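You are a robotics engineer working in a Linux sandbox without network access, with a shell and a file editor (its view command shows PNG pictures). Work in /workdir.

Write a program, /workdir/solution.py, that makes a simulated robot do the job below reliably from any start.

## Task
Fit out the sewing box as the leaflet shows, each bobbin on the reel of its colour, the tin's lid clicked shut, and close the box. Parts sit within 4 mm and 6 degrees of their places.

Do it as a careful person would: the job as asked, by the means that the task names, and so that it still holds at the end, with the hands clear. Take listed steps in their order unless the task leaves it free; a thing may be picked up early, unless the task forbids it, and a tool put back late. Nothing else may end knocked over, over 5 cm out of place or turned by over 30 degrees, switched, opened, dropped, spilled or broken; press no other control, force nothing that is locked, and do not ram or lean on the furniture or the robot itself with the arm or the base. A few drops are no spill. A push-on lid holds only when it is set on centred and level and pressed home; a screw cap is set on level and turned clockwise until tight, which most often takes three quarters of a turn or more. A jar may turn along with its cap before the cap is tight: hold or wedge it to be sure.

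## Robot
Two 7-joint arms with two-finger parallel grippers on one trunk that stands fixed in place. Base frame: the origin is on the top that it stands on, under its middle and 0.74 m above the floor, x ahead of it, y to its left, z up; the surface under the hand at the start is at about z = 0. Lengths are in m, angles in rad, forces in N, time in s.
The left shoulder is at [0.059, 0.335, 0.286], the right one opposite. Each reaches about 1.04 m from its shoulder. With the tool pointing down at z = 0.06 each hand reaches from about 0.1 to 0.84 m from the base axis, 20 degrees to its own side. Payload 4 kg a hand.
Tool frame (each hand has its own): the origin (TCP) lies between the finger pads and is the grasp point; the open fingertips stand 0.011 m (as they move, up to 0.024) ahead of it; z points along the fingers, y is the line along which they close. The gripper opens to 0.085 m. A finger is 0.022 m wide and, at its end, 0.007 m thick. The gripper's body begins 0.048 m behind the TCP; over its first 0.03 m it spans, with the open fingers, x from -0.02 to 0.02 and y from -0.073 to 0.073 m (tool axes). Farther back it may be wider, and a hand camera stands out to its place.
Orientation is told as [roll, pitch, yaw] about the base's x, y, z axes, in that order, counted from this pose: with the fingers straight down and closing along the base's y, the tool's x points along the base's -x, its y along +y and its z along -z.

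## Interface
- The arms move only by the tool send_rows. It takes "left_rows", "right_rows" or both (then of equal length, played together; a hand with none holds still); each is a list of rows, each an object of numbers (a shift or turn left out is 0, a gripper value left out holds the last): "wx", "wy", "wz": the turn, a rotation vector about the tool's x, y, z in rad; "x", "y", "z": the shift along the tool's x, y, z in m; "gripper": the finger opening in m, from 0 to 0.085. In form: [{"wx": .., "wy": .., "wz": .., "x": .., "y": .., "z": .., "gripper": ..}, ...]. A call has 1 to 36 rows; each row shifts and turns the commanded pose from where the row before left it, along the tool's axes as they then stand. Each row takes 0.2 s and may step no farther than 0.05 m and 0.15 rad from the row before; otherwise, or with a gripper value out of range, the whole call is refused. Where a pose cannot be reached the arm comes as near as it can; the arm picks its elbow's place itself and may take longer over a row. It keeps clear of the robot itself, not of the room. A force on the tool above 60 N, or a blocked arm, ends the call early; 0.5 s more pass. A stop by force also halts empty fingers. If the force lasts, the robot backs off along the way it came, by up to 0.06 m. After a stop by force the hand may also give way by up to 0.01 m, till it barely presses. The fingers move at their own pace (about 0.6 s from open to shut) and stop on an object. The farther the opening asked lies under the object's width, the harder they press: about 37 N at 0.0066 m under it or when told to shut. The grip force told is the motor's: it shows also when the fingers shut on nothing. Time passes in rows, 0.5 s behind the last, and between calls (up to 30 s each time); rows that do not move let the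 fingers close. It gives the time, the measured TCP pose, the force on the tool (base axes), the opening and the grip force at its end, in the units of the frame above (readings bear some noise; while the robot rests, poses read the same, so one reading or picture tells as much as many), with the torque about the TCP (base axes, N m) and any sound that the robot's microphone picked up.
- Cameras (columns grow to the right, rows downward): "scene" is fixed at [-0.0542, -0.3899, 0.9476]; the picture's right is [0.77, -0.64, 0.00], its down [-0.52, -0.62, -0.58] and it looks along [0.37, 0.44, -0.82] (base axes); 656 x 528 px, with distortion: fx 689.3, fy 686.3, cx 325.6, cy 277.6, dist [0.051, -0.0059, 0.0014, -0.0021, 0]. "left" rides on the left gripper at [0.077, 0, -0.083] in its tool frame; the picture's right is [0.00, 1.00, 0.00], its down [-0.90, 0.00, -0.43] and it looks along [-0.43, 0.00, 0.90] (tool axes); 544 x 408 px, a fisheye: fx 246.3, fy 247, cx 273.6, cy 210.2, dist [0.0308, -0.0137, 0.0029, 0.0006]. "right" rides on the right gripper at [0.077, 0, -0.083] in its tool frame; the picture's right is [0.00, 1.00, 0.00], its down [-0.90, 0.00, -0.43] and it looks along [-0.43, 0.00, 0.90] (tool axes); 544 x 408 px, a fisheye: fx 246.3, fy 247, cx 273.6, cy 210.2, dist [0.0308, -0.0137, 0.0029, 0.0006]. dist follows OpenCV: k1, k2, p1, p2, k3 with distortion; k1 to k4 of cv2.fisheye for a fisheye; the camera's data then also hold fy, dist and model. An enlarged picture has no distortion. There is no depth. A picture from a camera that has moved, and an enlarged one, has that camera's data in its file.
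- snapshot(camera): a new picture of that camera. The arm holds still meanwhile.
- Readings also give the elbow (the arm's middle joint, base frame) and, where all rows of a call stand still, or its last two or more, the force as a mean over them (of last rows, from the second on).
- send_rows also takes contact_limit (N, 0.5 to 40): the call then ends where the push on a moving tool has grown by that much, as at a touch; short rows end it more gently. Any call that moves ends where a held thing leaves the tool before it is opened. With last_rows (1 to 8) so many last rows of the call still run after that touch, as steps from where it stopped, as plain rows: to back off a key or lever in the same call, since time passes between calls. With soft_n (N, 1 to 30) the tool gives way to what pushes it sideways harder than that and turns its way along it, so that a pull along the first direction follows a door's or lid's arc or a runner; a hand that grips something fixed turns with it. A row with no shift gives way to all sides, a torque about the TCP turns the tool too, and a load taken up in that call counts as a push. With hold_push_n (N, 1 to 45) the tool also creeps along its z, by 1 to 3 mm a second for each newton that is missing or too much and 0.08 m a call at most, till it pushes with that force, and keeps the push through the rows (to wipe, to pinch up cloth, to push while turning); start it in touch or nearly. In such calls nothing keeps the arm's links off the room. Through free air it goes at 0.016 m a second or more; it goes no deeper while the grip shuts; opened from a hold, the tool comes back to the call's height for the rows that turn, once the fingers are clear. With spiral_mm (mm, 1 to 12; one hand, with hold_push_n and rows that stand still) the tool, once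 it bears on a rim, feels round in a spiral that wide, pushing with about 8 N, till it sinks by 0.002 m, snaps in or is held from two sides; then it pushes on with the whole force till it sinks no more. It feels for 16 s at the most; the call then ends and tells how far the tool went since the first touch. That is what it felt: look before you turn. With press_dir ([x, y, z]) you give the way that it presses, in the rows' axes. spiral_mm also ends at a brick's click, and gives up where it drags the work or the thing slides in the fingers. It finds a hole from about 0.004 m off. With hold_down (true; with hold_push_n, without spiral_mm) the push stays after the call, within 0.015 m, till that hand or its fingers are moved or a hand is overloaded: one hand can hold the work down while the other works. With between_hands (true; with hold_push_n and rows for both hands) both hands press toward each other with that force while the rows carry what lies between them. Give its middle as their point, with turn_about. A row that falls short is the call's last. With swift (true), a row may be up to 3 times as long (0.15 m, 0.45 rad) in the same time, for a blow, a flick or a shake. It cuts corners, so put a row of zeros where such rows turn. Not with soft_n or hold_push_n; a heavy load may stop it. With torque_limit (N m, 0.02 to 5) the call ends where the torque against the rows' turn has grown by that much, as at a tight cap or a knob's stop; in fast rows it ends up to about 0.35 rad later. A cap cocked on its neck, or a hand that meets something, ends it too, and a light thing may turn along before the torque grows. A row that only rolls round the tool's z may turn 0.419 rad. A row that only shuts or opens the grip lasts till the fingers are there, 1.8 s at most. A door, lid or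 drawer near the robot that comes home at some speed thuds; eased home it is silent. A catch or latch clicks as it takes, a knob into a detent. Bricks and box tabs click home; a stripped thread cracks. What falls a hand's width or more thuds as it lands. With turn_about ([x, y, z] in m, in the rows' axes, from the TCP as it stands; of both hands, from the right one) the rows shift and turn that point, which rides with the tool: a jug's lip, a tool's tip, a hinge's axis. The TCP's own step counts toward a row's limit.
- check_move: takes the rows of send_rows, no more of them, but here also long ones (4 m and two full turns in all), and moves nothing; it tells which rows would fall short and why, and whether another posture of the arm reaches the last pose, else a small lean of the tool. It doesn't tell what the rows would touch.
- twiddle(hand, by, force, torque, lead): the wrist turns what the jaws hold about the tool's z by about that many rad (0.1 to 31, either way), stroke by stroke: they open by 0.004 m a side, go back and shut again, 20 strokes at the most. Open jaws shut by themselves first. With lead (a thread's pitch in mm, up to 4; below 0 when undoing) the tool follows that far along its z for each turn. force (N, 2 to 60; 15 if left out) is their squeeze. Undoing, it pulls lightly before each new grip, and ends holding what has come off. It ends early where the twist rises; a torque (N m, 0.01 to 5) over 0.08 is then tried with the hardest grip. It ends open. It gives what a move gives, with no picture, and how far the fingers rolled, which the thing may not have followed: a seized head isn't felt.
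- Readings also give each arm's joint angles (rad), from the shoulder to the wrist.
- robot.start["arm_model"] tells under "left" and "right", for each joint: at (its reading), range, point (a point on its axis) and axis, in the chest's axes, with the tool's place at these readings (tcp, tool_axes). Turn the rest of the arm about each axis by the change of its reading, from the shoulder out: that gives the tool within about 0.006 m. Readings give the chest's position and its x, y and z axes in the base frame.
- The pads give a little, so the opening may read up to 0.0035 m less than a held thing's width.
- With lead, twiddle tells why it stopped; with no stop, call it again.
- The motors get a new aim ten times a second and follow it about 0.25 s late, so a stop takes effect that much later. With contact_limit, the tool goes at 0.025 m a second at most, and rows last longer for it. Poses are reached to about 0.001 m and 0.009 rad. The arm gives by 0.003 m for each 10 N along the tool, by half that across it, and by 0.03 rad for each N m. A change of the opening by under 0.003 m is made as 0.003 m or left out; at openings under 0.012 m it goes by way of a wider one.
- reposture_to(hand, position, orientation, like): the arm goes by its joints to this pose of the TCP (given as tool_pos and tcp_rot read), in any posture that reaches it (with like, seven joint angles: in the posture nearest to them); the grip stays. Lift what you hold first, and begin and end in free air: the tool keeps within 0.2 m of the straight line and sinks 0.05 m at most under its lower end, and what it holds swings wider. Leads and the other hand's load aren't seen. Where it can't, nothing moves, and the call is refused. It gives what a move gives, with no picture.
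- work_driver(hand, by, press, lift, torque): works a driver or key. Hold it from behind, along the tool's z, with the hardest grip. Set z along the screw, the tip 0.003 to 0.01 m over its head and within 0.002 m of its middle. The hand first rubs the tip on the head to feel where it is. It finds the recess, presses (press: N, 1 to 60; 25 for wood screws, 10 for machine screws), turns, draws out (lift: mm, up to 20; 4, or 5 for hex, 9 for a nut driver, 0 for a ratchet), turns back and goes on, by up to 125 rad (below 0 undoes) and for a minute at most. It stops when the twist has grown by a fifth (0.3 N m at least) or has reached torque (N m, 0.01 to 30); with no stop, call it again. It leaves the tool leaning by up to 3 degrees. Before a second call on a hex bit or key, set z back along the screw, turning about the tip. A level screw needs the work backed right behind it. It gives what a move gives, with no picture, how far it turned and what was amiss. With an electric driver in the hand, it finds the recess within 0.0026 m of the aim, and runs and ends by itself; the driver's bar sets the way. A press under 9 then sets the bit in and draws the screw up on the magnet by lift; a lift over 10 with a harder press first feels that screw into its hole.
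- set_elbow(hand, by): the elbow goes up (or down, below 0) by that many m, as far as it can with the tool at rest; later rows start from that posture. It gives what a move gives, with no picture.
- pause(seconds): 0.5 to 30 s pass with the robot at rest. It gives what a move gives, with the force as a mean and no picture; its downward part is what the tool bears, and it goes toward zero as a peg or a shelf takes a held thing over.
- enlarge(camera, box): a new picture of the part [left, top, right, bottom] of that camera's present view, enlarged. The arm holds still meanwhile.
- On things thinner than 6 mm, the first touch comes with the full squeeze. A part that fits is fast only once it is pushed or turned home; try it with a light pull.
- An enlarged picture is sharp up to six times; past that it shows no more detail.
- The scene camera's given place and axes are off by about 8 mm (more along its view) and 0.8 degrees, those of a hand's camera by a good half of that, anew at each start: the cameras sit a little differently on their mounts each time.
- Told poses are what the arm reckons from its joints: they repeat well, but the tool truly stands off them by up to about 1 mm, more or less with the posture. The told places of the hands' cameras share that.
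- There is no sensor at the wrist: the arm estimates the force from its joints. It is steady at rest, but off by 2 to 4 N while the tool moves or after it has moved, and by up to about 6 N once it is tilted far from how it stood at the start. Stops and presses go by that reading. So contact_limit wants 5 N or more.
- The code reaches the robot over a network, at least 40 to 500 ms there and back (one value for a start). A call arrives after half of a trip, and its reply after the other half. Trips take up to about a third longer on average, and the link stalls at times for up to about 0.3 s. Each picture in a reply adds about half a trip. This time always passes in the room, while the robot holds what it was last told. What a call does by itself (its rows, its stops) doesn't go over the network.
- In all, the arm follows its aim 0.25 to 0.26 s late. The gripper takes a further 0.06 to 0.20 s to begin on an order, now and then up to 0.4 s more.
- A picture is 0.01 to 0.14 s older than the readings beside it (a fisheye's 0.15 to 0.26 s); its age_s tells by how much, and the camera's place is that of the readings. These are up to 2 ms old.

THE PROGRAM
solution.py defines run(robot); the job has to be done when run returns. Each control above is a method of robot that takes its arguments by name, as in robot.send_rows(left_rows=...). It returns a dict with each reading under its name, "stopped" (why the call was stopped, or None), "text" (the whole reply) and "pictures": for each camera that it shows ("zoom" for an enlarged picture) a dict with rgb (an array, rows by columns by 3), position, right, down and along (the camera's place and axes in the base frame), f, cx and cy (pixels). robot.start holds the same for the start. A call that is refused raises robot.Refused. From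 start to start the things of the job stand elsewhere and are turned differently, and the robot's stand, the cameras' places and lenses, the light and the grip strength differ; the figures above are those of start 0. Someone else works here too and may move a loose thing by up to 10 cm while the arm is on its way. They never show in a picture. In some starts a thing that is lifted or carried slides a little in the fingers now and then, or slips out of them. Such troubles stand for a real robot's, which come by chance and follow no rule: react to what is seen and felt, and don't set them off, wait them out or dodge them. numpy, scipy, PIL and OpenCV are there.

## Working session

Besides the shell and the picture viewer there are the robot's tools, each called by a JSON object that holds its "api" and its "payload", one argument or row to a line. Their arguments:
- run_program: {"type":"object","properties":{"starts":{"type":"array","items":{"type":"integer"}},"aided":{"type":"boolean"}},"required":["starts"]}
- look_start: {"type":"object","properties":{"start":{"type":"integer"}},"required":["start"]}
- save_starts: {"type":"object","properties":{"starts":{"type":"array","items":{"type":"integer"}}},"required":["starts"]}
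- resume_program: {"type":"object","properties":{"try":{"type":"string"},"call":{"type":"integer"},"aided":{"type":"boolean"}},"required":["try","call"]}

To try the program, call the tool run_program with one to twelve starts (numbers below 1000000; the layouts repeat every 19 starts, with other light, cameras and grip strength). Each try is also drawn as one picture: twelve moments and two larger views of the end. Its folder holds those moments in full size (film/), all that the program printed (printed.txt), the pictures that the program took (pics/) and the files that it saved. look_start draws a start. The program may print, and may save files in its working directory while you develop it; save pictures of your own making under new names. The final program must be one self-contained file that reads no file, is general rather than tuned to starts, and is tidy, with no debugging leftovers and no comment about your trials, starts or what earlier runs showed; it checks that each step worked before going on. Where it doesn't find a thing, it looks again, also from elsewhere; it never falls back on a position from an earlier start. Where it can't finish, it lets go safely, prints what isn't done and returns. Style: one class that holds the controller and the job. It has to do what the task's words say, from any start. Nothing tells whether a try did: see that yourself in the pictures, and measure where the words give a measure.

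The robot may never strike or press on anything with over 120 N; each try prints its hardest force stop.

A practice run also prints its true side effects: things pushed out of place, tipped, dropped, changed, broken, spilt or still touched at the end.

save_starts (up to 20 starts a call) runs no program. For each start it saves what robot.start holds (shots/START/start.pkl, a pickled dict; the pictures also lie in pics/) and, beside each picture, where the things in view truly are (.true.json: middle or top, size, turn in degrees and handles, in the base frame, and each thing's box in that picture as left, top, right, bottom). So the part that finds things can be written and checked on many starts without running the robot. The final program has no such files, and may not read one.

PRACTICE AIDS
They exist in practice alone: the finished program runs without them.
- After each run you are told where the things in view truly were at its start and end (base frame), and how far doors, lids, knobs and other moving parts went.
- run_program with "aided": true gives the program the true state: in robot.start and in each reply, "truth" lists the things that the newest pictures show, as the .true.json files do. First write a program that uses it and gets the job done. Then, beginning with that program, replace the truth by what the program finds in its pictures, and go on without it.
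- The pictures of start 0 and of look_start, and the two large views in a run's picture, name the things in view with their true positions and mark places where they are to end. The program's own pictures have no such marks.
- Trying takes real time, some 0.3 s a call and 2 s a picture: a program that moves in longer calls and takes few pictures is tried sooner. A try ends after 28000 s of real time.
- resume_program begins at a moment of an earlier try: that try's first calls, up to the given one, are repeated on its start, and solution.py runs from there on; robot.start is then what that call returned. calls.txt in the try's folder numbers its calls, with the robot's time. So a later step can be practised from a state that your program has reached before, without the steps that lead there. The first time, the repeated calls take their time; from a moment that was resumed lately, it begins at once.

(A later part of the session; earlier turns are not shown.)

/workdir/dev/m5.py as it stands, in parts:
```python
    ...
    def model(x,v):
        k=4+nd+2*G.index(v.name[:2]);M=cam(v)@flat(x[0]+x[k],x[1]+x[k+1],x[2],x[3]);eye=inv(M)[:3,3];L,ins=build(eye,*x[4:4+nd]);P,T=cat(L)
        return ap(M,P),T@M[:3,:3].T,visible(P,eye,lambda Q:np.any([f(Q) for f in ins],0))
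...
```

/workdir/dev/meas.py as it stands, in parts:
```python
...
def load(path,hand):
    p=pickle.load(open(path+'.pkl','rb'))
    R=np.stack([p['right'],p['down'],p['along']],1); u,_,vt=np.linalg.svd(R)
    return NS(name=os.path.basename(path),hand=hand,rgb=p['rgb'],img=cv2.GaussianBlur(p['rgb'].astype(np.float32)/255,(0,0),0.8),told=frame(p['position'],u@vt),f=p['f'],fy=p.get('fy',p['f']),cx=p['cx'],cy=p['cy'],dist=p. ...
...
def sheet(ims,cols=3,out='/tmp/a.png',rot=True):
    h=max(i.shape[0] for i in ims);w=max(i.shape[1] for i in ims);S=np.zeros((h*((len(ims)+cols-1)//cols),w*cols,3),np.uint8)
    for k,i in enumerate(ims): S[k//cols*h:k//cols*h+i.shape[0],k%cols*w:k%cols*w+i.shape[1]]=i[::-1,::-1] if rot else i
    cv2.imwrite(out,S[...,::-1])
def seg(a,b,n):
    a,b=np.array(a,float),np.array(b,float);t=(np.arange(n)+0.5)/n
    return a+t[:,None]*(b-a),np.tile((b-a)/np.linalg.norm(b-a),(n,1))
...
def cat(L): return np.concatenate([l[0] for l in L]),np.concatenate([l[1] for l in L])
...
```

View /tmp/a.png

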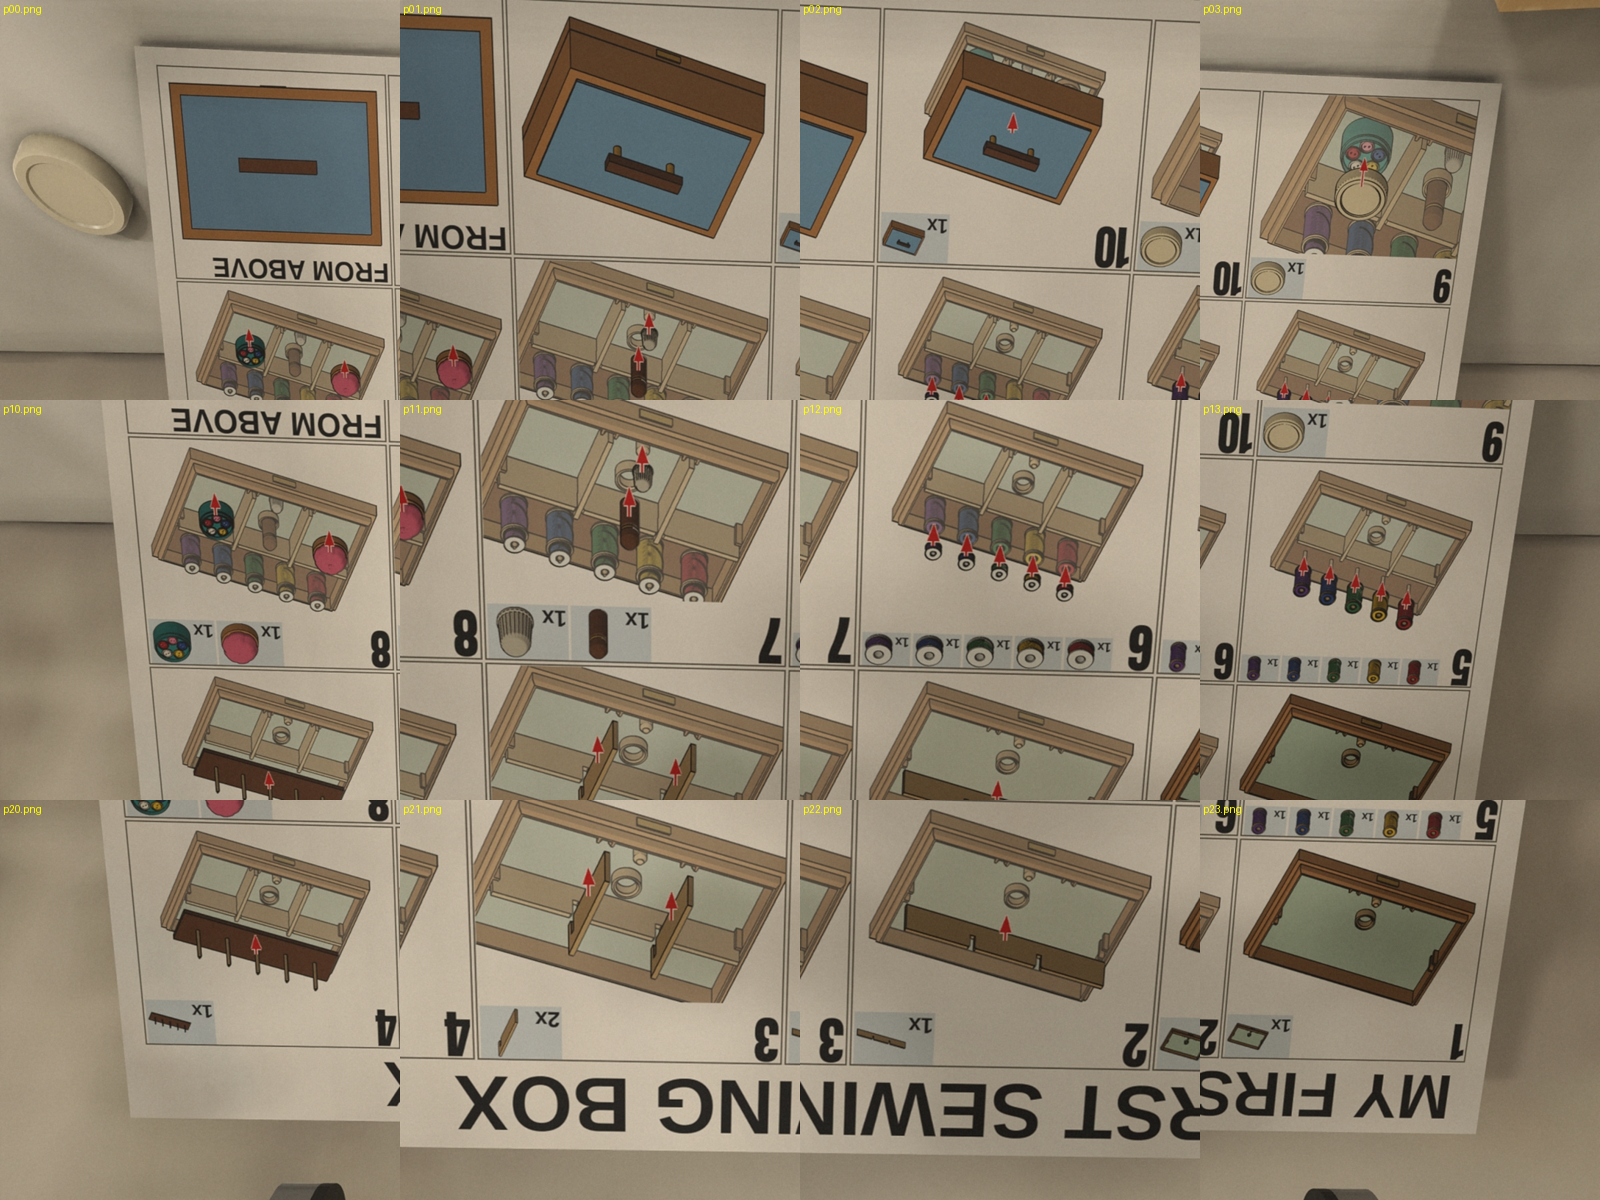

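```bash
cd /workdir; cat > dev/m6.py <<'E'
from meas import *
from scipy.optimize import least_squares
D='../runs/003_start0/'
import sys
ims=[]
for n in ('p03','p10','p13','p11'):
    v=load(D+n,'right'); im=cv2.resize(v.rgb[::-1,::-1],None,fx=1.6,fy=1.6,interpolation=cv2.INTER_CUBIC)
    ims.append(np.clip(im*1.45,0,255).astype(np.uint8))
sheet(ims,2,rot=False)
E
cd dev; python3 m6.py
```

```text
(no output)
```

View /tmp/a.png

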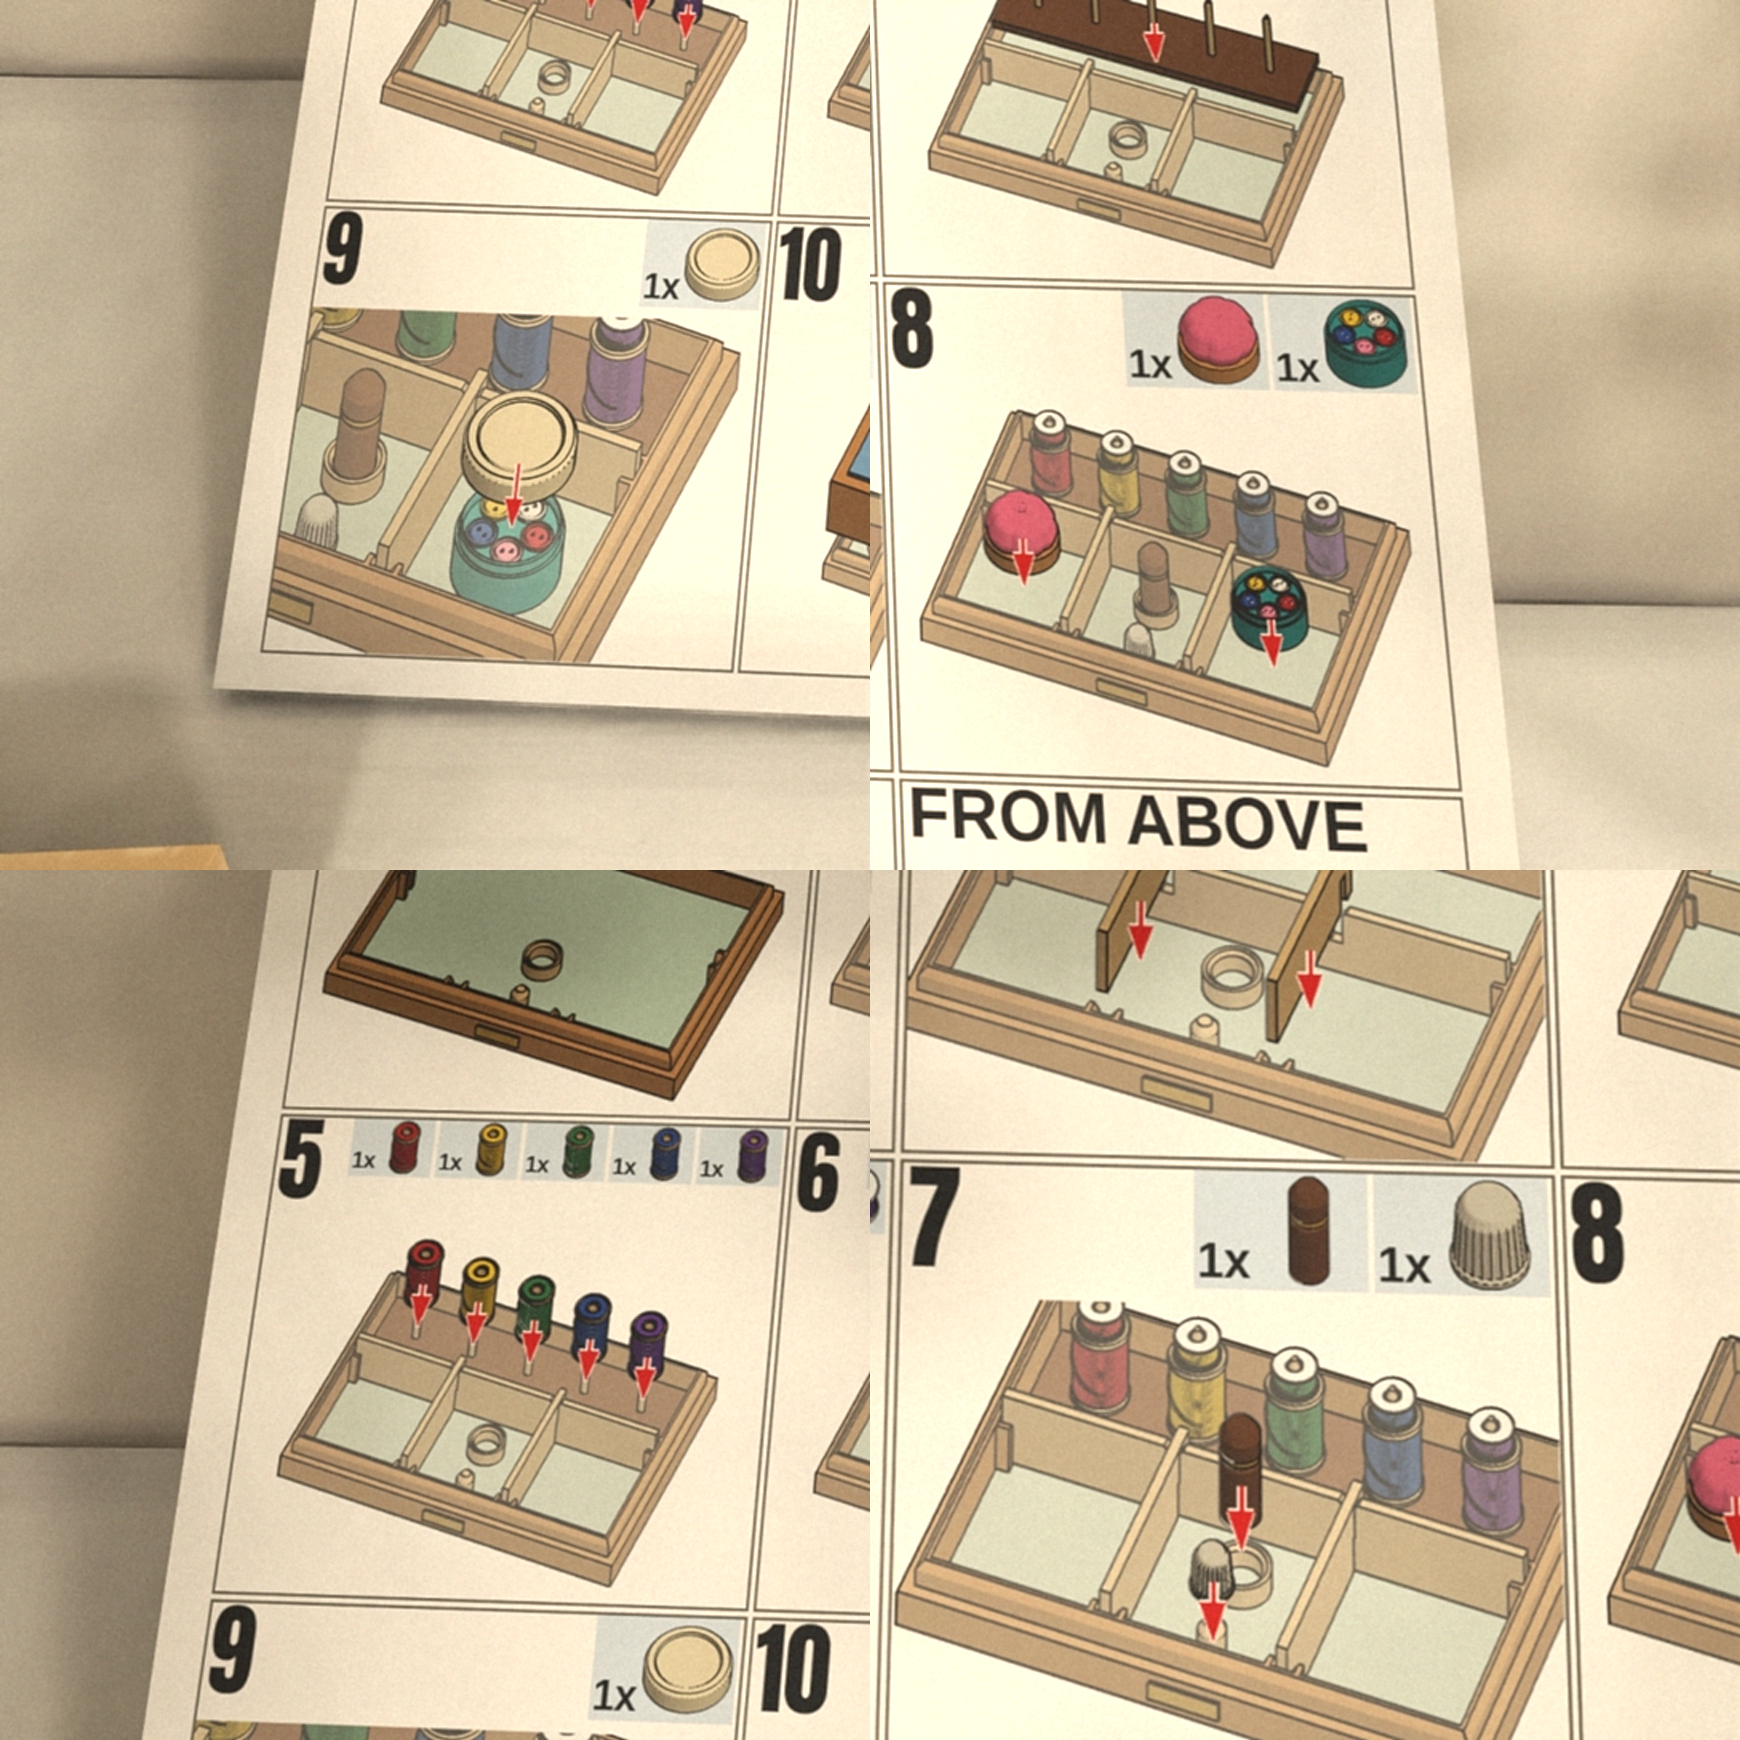

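```bash
cd /workdir; cat > dev/m6.py <<'E'
from meas import *
from scipy.optimize import least_squares
D='../runs/003_start0/'
def get(n):
    v=load(D+n,'right'); return cv2.resize(v.rgb[::-1,::-1],None,fx=1.6,fy=1.6,interpolation=cv2.INTER_CUBIC)
def P(c,X):
    X=np.asarray(X,float)/100; u=X@c[:3]+c[3]; v=X@c[4:7]+c[7]; w=1+X@c[8:11]*0.001
    return np.stack([u/w,v/w],-1)
def fit(n,pts,model,p0,off):
    im=get(n); g=cv2.GaussianBlur(im.astype(np.float32).mean(2),(0,0),1.0); dark=np.clip((cv2.morphologyEx(g,cv2.MORPH_CLOSE,np.ones((7,7)))-g)/40,0,1.0); 
    X=np.array([p[0] for p in pts]);U=np.array([p[1] for p in pts])-off
    c=least_squares(lambda c:np.r_[(P(c,X)-U).ravel(),c[8:]*0.02],np.zeros(11)).x
    print(np.round(P(c,X)-U,1).tolist())
    x=np.r_[c,p0]
    for s in (2.5,1.5,0.8):
        d=cv2.GaussianBlur(dark,(0,0),s); xs=x.copy()
        from scipy.optimize import minimize
        f=lambda y:-ndimage.map_coordinates(d,P(y[:11],model(*y[11:])).T[::-1],order=1).sum()+1e-2*((y-xs)[8:11]**2).sum()*.01
        x=minimize(f,x,method='Powell' if 0 else 'BFGS',options=dict(eps=1e-2)).x
    print(n,np.round(x[11:],2),np.round(x[:11],1))
    o=np.clip(cv2.resize(im,None,fx=2,fy=2,interpolation=cv2.INTER_CUBIC)*1.4,0,255).astype(np.uint8)
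    for u in P(x[:11],model(*x[11:]))*2+.5:
        cv2.circle(o,(int(u[0]*16),int(u[1]*16)),14,(0,0,255),-1,cv2.LINE_AA,4)
    return o,x
S=lambda a,b,n=25:seg(a,b,n)[0]
def arc(x,y,r,z,a0=0,a1=360,n=30):
    a=np.radians(np.linspace(a0,a1,n));return np.stack([x+r*np.cos(a),y+r*np.sin(a),z+0*a],1)
def box():
    return [S((-91,131,0),(-91,-131,0)),S((-91,131,22),(-91,-131,22)),S((91,-131,0),(-91,-131,0)),S((91,-131,22),(-91,-131,22)),S((-91,-131,0),(-91,-131,22),5),S((-91,131,0),(-91,131,22),5),S((91,-131,0),(91,-131,22),5),
     S((-80,120,36),(-80,-120,36)),S((80,-120,36),(-80,-120,36)),S((80,120,36),(-80,120,36)),S((0,120,8),(-50,120,8),10),S((5.5,110,48),(5.5,-110,48)),S((10.5,110,48),(10.5,-110,48)),S((5.5,35,8),(5.5,-35,8),10),
     S((-78,37.5,48),(15,37.5,48)),S((-78,42.5,48),(15,42.5,48)),S((-78,-37.5,48),(15,-37.5,48)),S((-78,-42.5,48),(15,-42.5,48)),S((-50,-42.5,8),(5,-42.5,8),10),S((-50,37.5,8),(5,37.5,8),10),arc(-20,0,13.5,8,100,220,10)]
pts=[((-91,131,0),(921,639)),((-91,131,22),(922,612)),((-91,-131,0),(1327,765)),((-91,-131,22),(1327,738)),((91,-131,22),(1408,530)),((91,-131,0),(1409,555)),((80,120,36),(1019,414)),((-78,-40,48),(1190,652)),((-78,40,48),(1066,612))]
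def m8(rx,bz,ty,tz,cy,cz):
    return np.concatenate(box()+[arc(rx,45*k,10.2,bz) for k in range(-2,3)]+[arc(rx,45*k,12.9,14.3,90,230,10) for k in range(-2,3)]+[arc(-37,ty,23.5,tz,80,250),arc(-37,cy,23.8,cz,80,250)])
o,x=fit('p10',pts,m8,(46.5,70,-81,42,81,42),(870,0))
pts=[((-91,-131,22),(555,662)),((91,-131,22),(740,352)),((91,-131,0),(737,392)),((-78,-40,48),(385,543)),((17,-40,48),(482,372)),((-80,-120,36),(551,628)),((80,-120,36),(713,343)),((-20,0,20),(356,457)),((-78,-40,8),(381,605))]
def m9(rx,tx,ty,lz):
    B=np.concatenate(box());B=B[(B[:,1]<10)&~((B[:,0]<-85)&(B[:,2]<10)&(B[:,1]<-60))]
    return np.concatenate([B]+[arc(rx,45*k,12.9,14.3,90,230,10) for k in range(-2,0)]+[arc(tx,ty,23.5,8,80,250),arc(tx,ty,23.5,29.3,80,250),arc(tx,ty,19.1,lz)])
o2,x=fit('p03',pts,m9,(46.5,-37,-81,80),(0,0))
sheet([o[700:1600,50:1150],o2[550:1450,450:1550]],2,rot=False)
E
cd dev; python3 m6.py
```

```text
[[0.1, -1.0], [-0.3, 1.5], [0.2, -0.4], [-0.2, 1.1], [0.2, 0.4], [-0.2, -0.1], [-0.0, -0.2], [-0.3, -1.7], [0.4, 0.5]]
p10 [ 45.67  76.12 -75.9   48.43  79.84  54.5 ] [  53.2 -149.5   -9.   296.2 -104.8  -41.2 -112.1  596.3   16.8    9.3
  -11.3]
[[1.6, 4.9], [2.3, 2.5], [-2.0, -1.4], [0.3, 1.7], [0.2, 0.8], [-2.8, -6.4], [0.1, -1.0], [-1.1, -1.1], [1.5, -0.1]]
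p03 [ 52.19 -39.67 -82.65  87.1 ] [ 108.6 -230.8   18.5  370.9 -170.8  -91.7 -175.1  455.7   17.2  -44.3
   -4.4]
```

View /tmp/a.png

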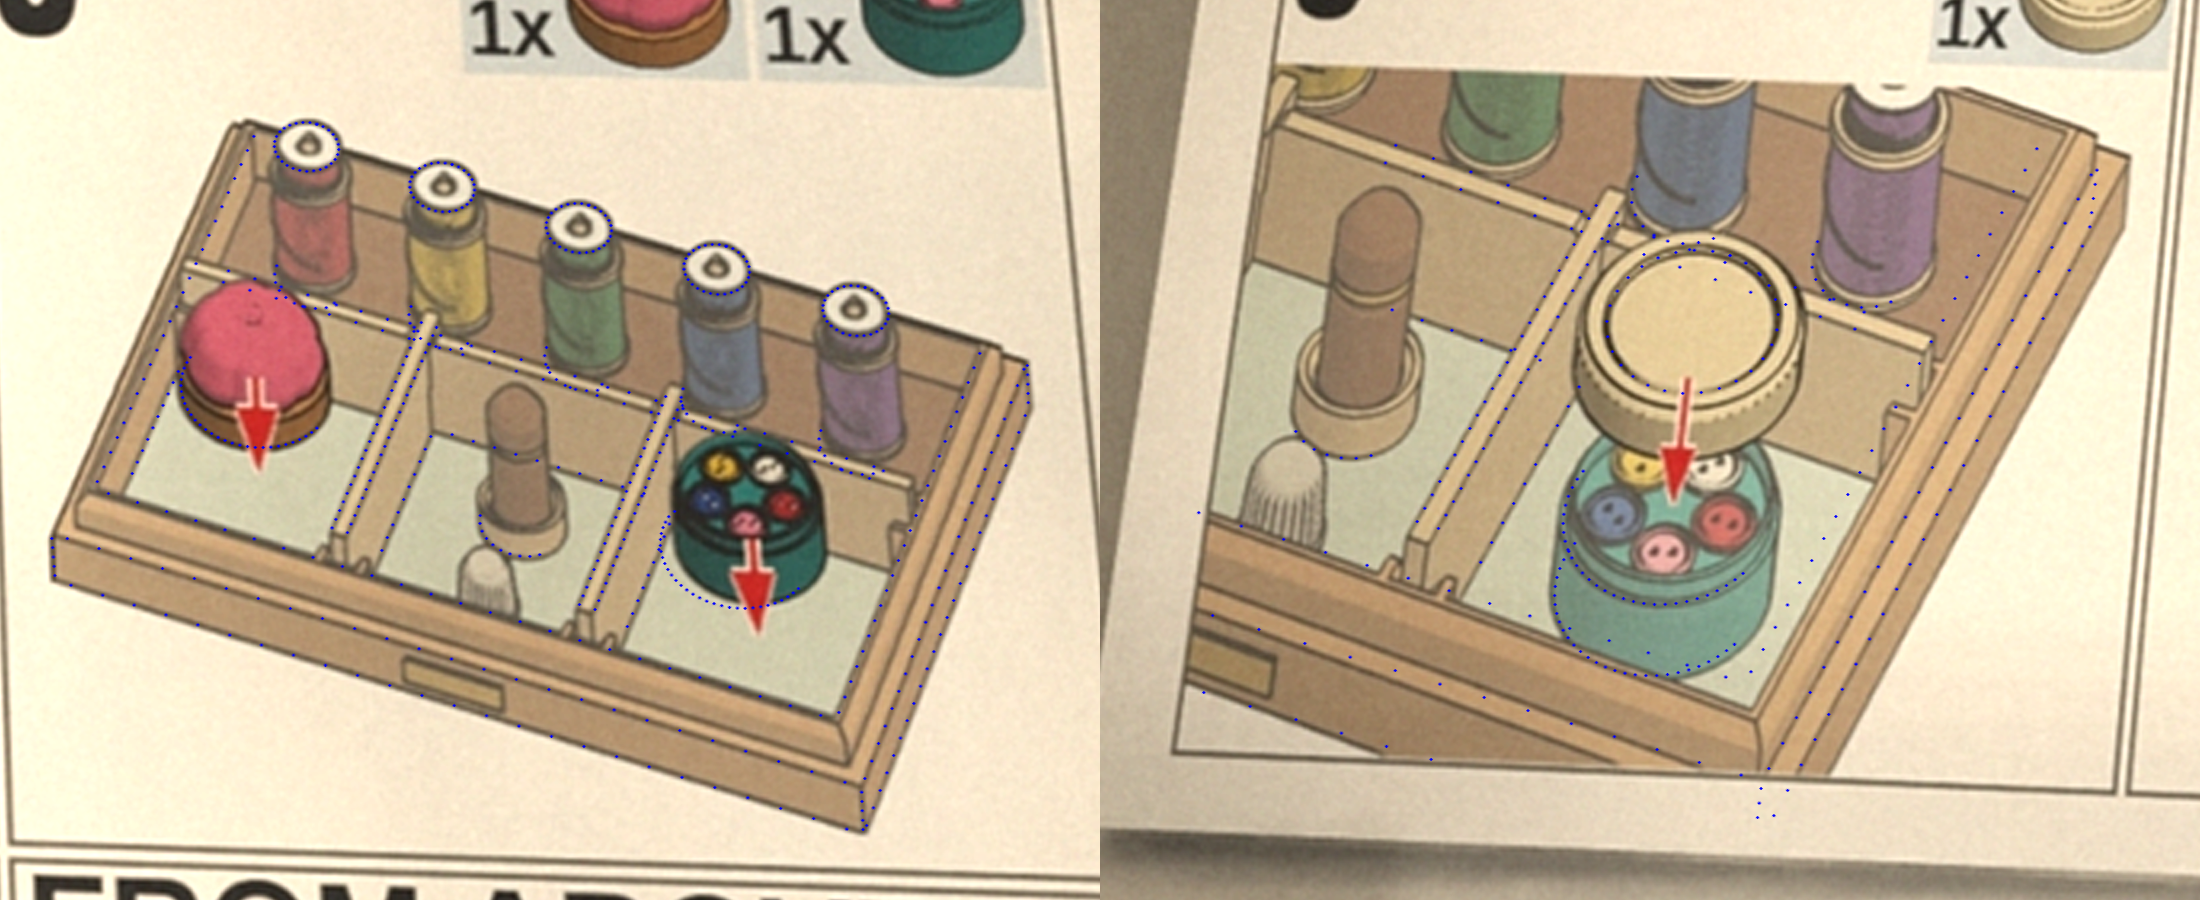

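```bash
cd /workdir; cat > dev/m7.py <<'E'
from meas import *
from scipy.optimize import least_squares
D='../runs/003_start0/'
def get(n):
    v=load(D+n,'right'); return cv2.resize(v.rgb[::-1,::-1],None,fx=3.2,fy=3.2,interpolation=cv2.INTER_CUBIC)
def P(c,X):
    X=np.asarray(X,float)/100; u=X@c[:3]+c[3]; v=X@c[4:7]+c[7]; w=1+(X@c[:3]*c[8]+X@c[4:7]*c[9])*1e-5
    return np.stack([u/w,v/w],-1)
def fit(n,pts,model,p0,off):
    im=get(n); g=cv2.GaussianBlur(im.astype(np.float32).mean(2),(0,0),1.8)
    X=np.array([p[0] for p in pts]);U=np.array([p[1] for p in pts])+off
    c=least_squares(lambda c:np.r_[(P(c,X)-U).ravel(),c[8:]*0.02],np.zeros(10)).x
    print(np.round(P(c,X)-U,1).tolist())
    x=np.r_[c,p0]
    for W in (7,5,3,3,2.5):
        Q,T=model(*x[10:]);uv=P(x[:10],Q);t=P(x[:10],Q+T)-uv;t/=np.linalg.norm(t,axis=1)[:,None];nn=t[:,::-1]*[1,-1]
        s=np.arange(-W-4,W+4.01,.25);m=uv[:,None]+nn[:,None]*s[:,None]
        I=ndimage.map_coordinates(g,[m[...,1],m[...,0]],order=3,prefilter=False);r=(np.minimum(I[:,:-32],I[:,32:])-I[:,16:-16])
        k=r.argmax(1);w=np.clip(r.max(1)/8,0,1)*(k>0)*(k<r.shape[1]-1);tg=uv+nn*s[16:-16][k][:,None]
        x=least_squares(lambda y:np.r_[w*((P(y[:10],model(*y[10:])[0])-tg)*nn).sum(1),(y-x)[10:]*.05],x,loss='cauchy',f_scale=1).x
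    print(n,np.round(x[10:],2),np.round(x[:10],1))
    o=np.clip(im*1.4,0,255).astype(np.uint8)
    for u in P(x[:10],model(*x[10:])[0]):
        cv2.circle(o,(int(u[0]*16),int(u[1]*16)),14,(0,0,255),-1,cv2.LINE_AA,4)
    return o,x
S=lambda a,b,n=25:seg(a,b,n)
def arc(x,y,r,z,a0=0,a1=360,n=30):
    a=np.radians(np.linspace(a0,a1,n));return np.stack([x+r*np.cos(a),y+r*np.sin(a),z+0*a],1),np.stack([-np.sin(a),np.cos(a),0*a],1)
def box(h):
    return [S((-91,131,0),(-91,-131,0)),S((-91,131,22),(-91,-131,22)),S((91,-131,0),(-91,-131,0)),S((91,-131,22),(-91,-131,22)),S((-91,-131,0),(-91,-131,22),5),S((-91,131,0),(-91,131,22),5),S((91,-131,0),(91,-131,22),5),
     S((-80,120,36),(-80,-120,36)),S((80,-120,36),(-80,-120,36)),S((80,120,36),(-80,120,36)),S((0,120,8),(-50,120,8),10),S((5.5,110,h),(5.5,-110,h)),S((10.5,110,h),(10.5,-110,h)),S((5.5,35,8),(5.5,-35,8),10),S((5.5,-95,8),(5.5,-115,8),6),
     S((-78,37.5,h),(15,37.5,h)),S((-78,42.5,h),(15,42.5,h)),S((-78,-37.5,h),(15,-37.5,h)),S((-78,-42.5,h),(15,-42.5,h)),S((-50,-42.5,8),(5,-42.5,8),10),S((-50,37.5,8),(5,37.5,8),10),arc(-20,0,13.5,8,100,220,10)]
pts=[((-91,131,0),(52,580)),((-91,131,22),(52,538)),((-91,-131,0),(865,833)),((-91,-131,22),(865,785)),((91,-131,22),(1028,362)),((91,-131,0),(1030,412)),((-80,-120,36),(840,712)),((-80,120,36),(95,492)),((-79,-40,48),(585,610)),((-79,40,48),(338,536)),((18.5,-40,48),(676,389)),((18.5,40,48),(430,314)),((5.5,37.5,8),(434,433))]
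def m8(h,rx,bz,tx,ty,cx,cy):
    return cat(box(h)+[arc(rx,45*k,10.2,bz) for k in range(-2,3)]+[arc(rx,45*k,12.9,14.3,110,210,10) for k in range(-2,3)]+[arc(tx,ty,23.5,50,80,250),arc(cx,cy,23.8,50,80,250)])
o,x=fit('p10',pts,m8,(48,47,72,-37,-81,-37,81),(50,700))
pts=[((-80,-120,36),(1758,713)),((80,-120,36),(2067,133)),((91,-131,22),(2128,155)),((91,-131,0),(2122,228)),((-79,-37.5,48),(1410,537)),((-79,-42.5,48),(1427,544)),((18.5,-37.5,48),(1607,192)),((18.5,-42.5,48),(1623,197)),((5.5,-119,48),(1930,345)),((-20,0,20),(1360,371)),((5.5,37.5,8),(1253,263))]
def m9(h,rx,tx,ty,lz,z2):
    B,T=cat(box(h));k=(B[:,1]<10)&~((B[:,0]<-85)&(B[:,2]<10)&(B[:,1]<-60))
    return cat([(B[k],T[k])]+[arc(rx,45*k,12.9,14.3,110,210,10) for k in range(-2,0)]+[arc(tx,ty,23.5,8,80,250),arc(tx,ty,23.5,z2,80,250),arc(tx,ty,19.1,lz)])
o2,x=fit('p03',pts,m9,(48,47,-39,-81,85,30),(450-1100,550))
sheet([o[700:1600,50:1150],o2[550:1450,450:1550]],2,rot=False)
E
cd dev; python3 m7.py
```

```text
[[0.6, 3.5], [-0.5, -2.5], [2.5, -0.4], [-0.9, -2.1], [-0.7, 1.1], [1.2, -1.4], [-2.8, 3.1], [-0.1, -1.7], [0.9, 0.3], [0.9, -0.3], [0.4, -1.1], [1.6, 1.7], [-3.1, -0.2]]
p10 [ 54.76  46.55  83.68 -30.51 -78.5  -30.41  83.54] [ 9.9100e+01 -3.0320e+02 -1.8000e+00  5.9130e+02 -2.1780e+02 -8.6500e+01
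 -1.8250e+02  1.1929e+03 -8.0000e-01 -4.7000e+00]
[[1.2, -0.1], [-1.8, -1.9], [0.5, -0.6], [0.9, 0.1], [-2.4, -0.7], [1.8, -0.1], [-0.5, -1.0], [4.2, 0.7], [-2.4, 4.0], [-1.1, -4.1], [-0.5, 3.7]]
p03 [ 48.28  46.38 -40.6  -81.83  89.97  32.87] [ 2.318e+02 -4.093e+02  7.630e+01  7.386e+02 -3.242e+02 -1.363e+02
 -3.108e+02  9.089e+02 -2.000e-01 -1.090e+01]
```

View /tmp/a.png

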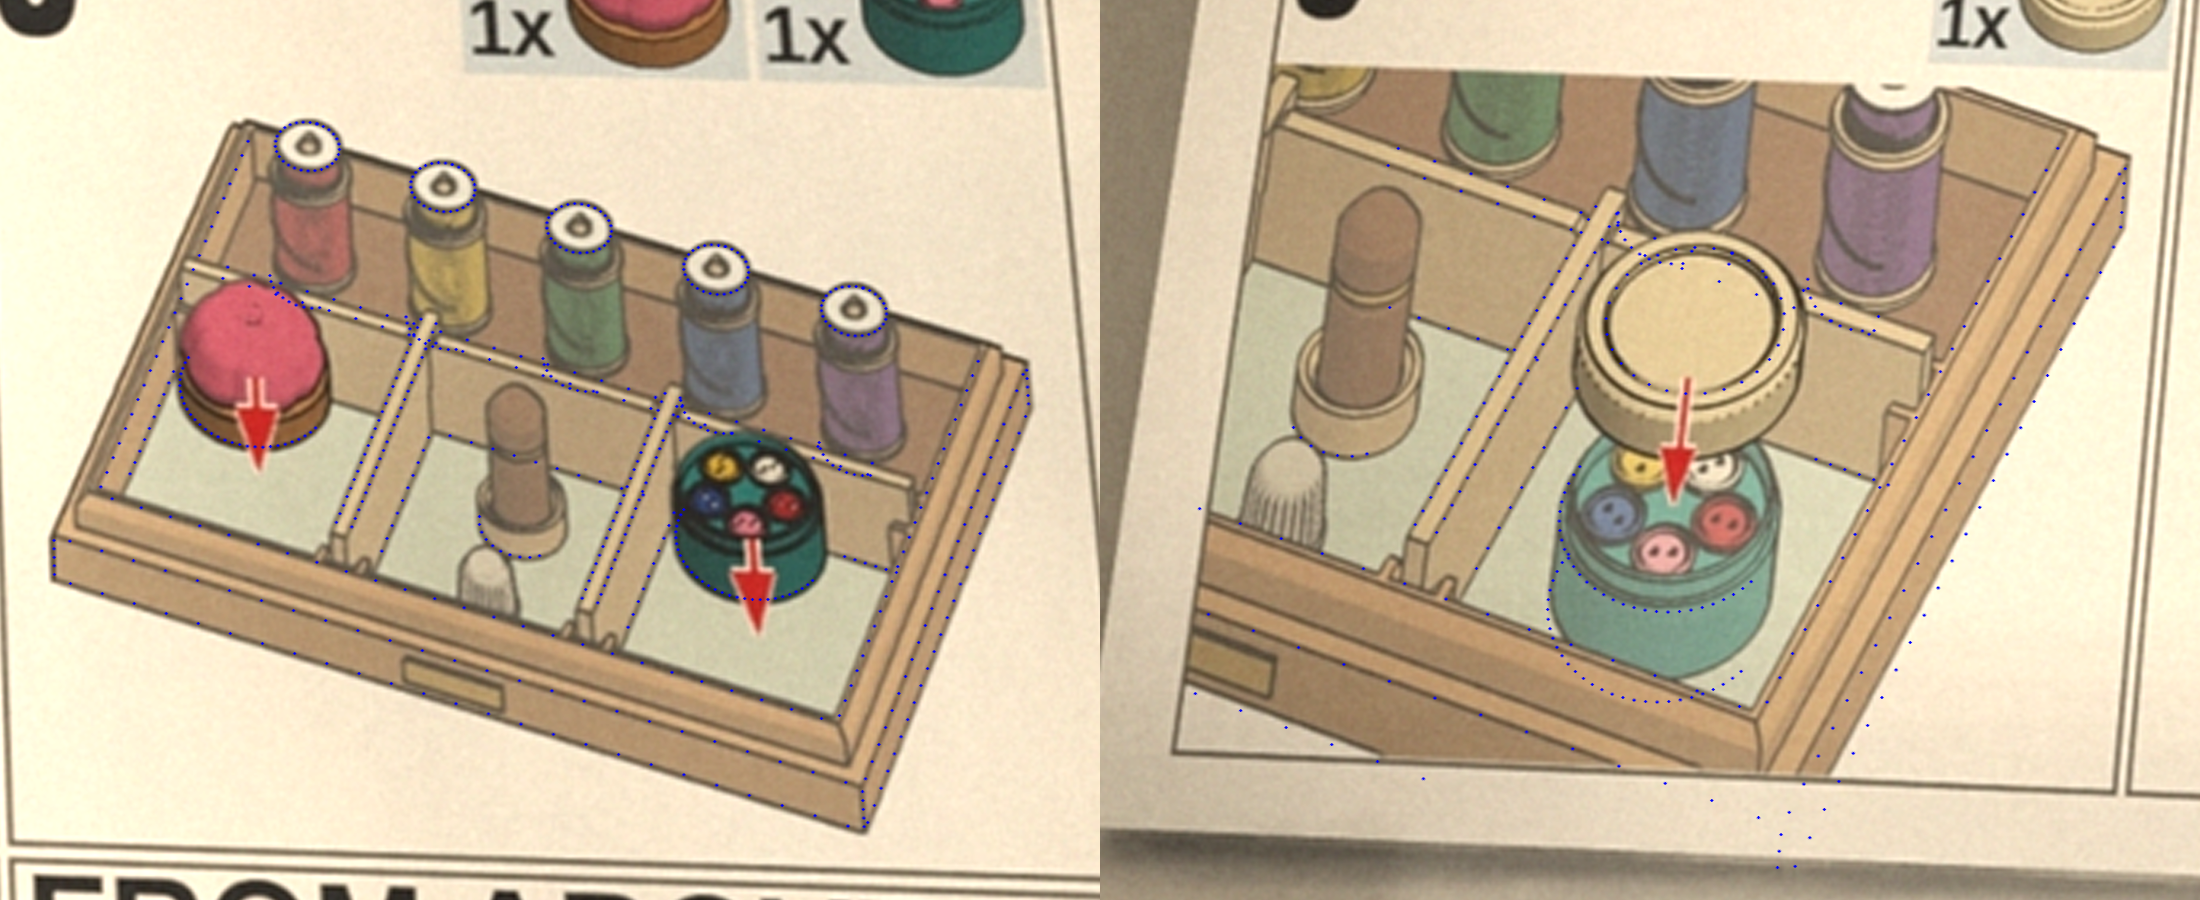

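```bash
cd /workdir/dev; sed -i 's/131,0)/131,2)/g' m7.py; sed -i 's/(48,47,72,/(48,47,70,/; s/(48,47,-39,-81,85,30)/(48,47,-37,-81,85,30)/' m7.py; python3 m7.py
```

```text
[[0.6, 1.9], [-0.6, -1.2], [2.6, -1.7], [-0.8, -0.5], [-0.7, 2.4], [1.0, -3.0], [-2.9, 3.5], [-0.2, -1.5], [0.8, -0.2], [0.8, -0.9], [0.3, -1.8], [1.6, 0.8], [-2.7, 2.0]]
p10 [ 51.47  45.93  68.2  -32.24 -79.26 -32.17  82.79] [ 1.0160e+02 -3.0250e+02 -1.3000e+00  5.9160e+02 -2.1680e+02 -8.4900e+01
 -1.9350e+02  1.1943e+03 -9.0000e-01 -5.9000e+00]
[[0.9, 0.5], [-1.8, -1.0], [0.5, 1.6], [1.3, -2.9], [-2.0, -1.2], [2.2, -0.6], [-0.5, -2.1], [4.2, -0.3], [-2.9, 4.5], [-1.0, -3.2], [-0.9, 4.5]]
p03 [ 48.46  46.36 -35.65 -80.81  84.87  29.59] [ 2.256e+02 -4.064e+02  6.770e+01  7.409e+02 -3.320e+02 -1.365e+02
 -3.146e+02  9.093e+02 -6.000e-01 -8.600e+00]
```

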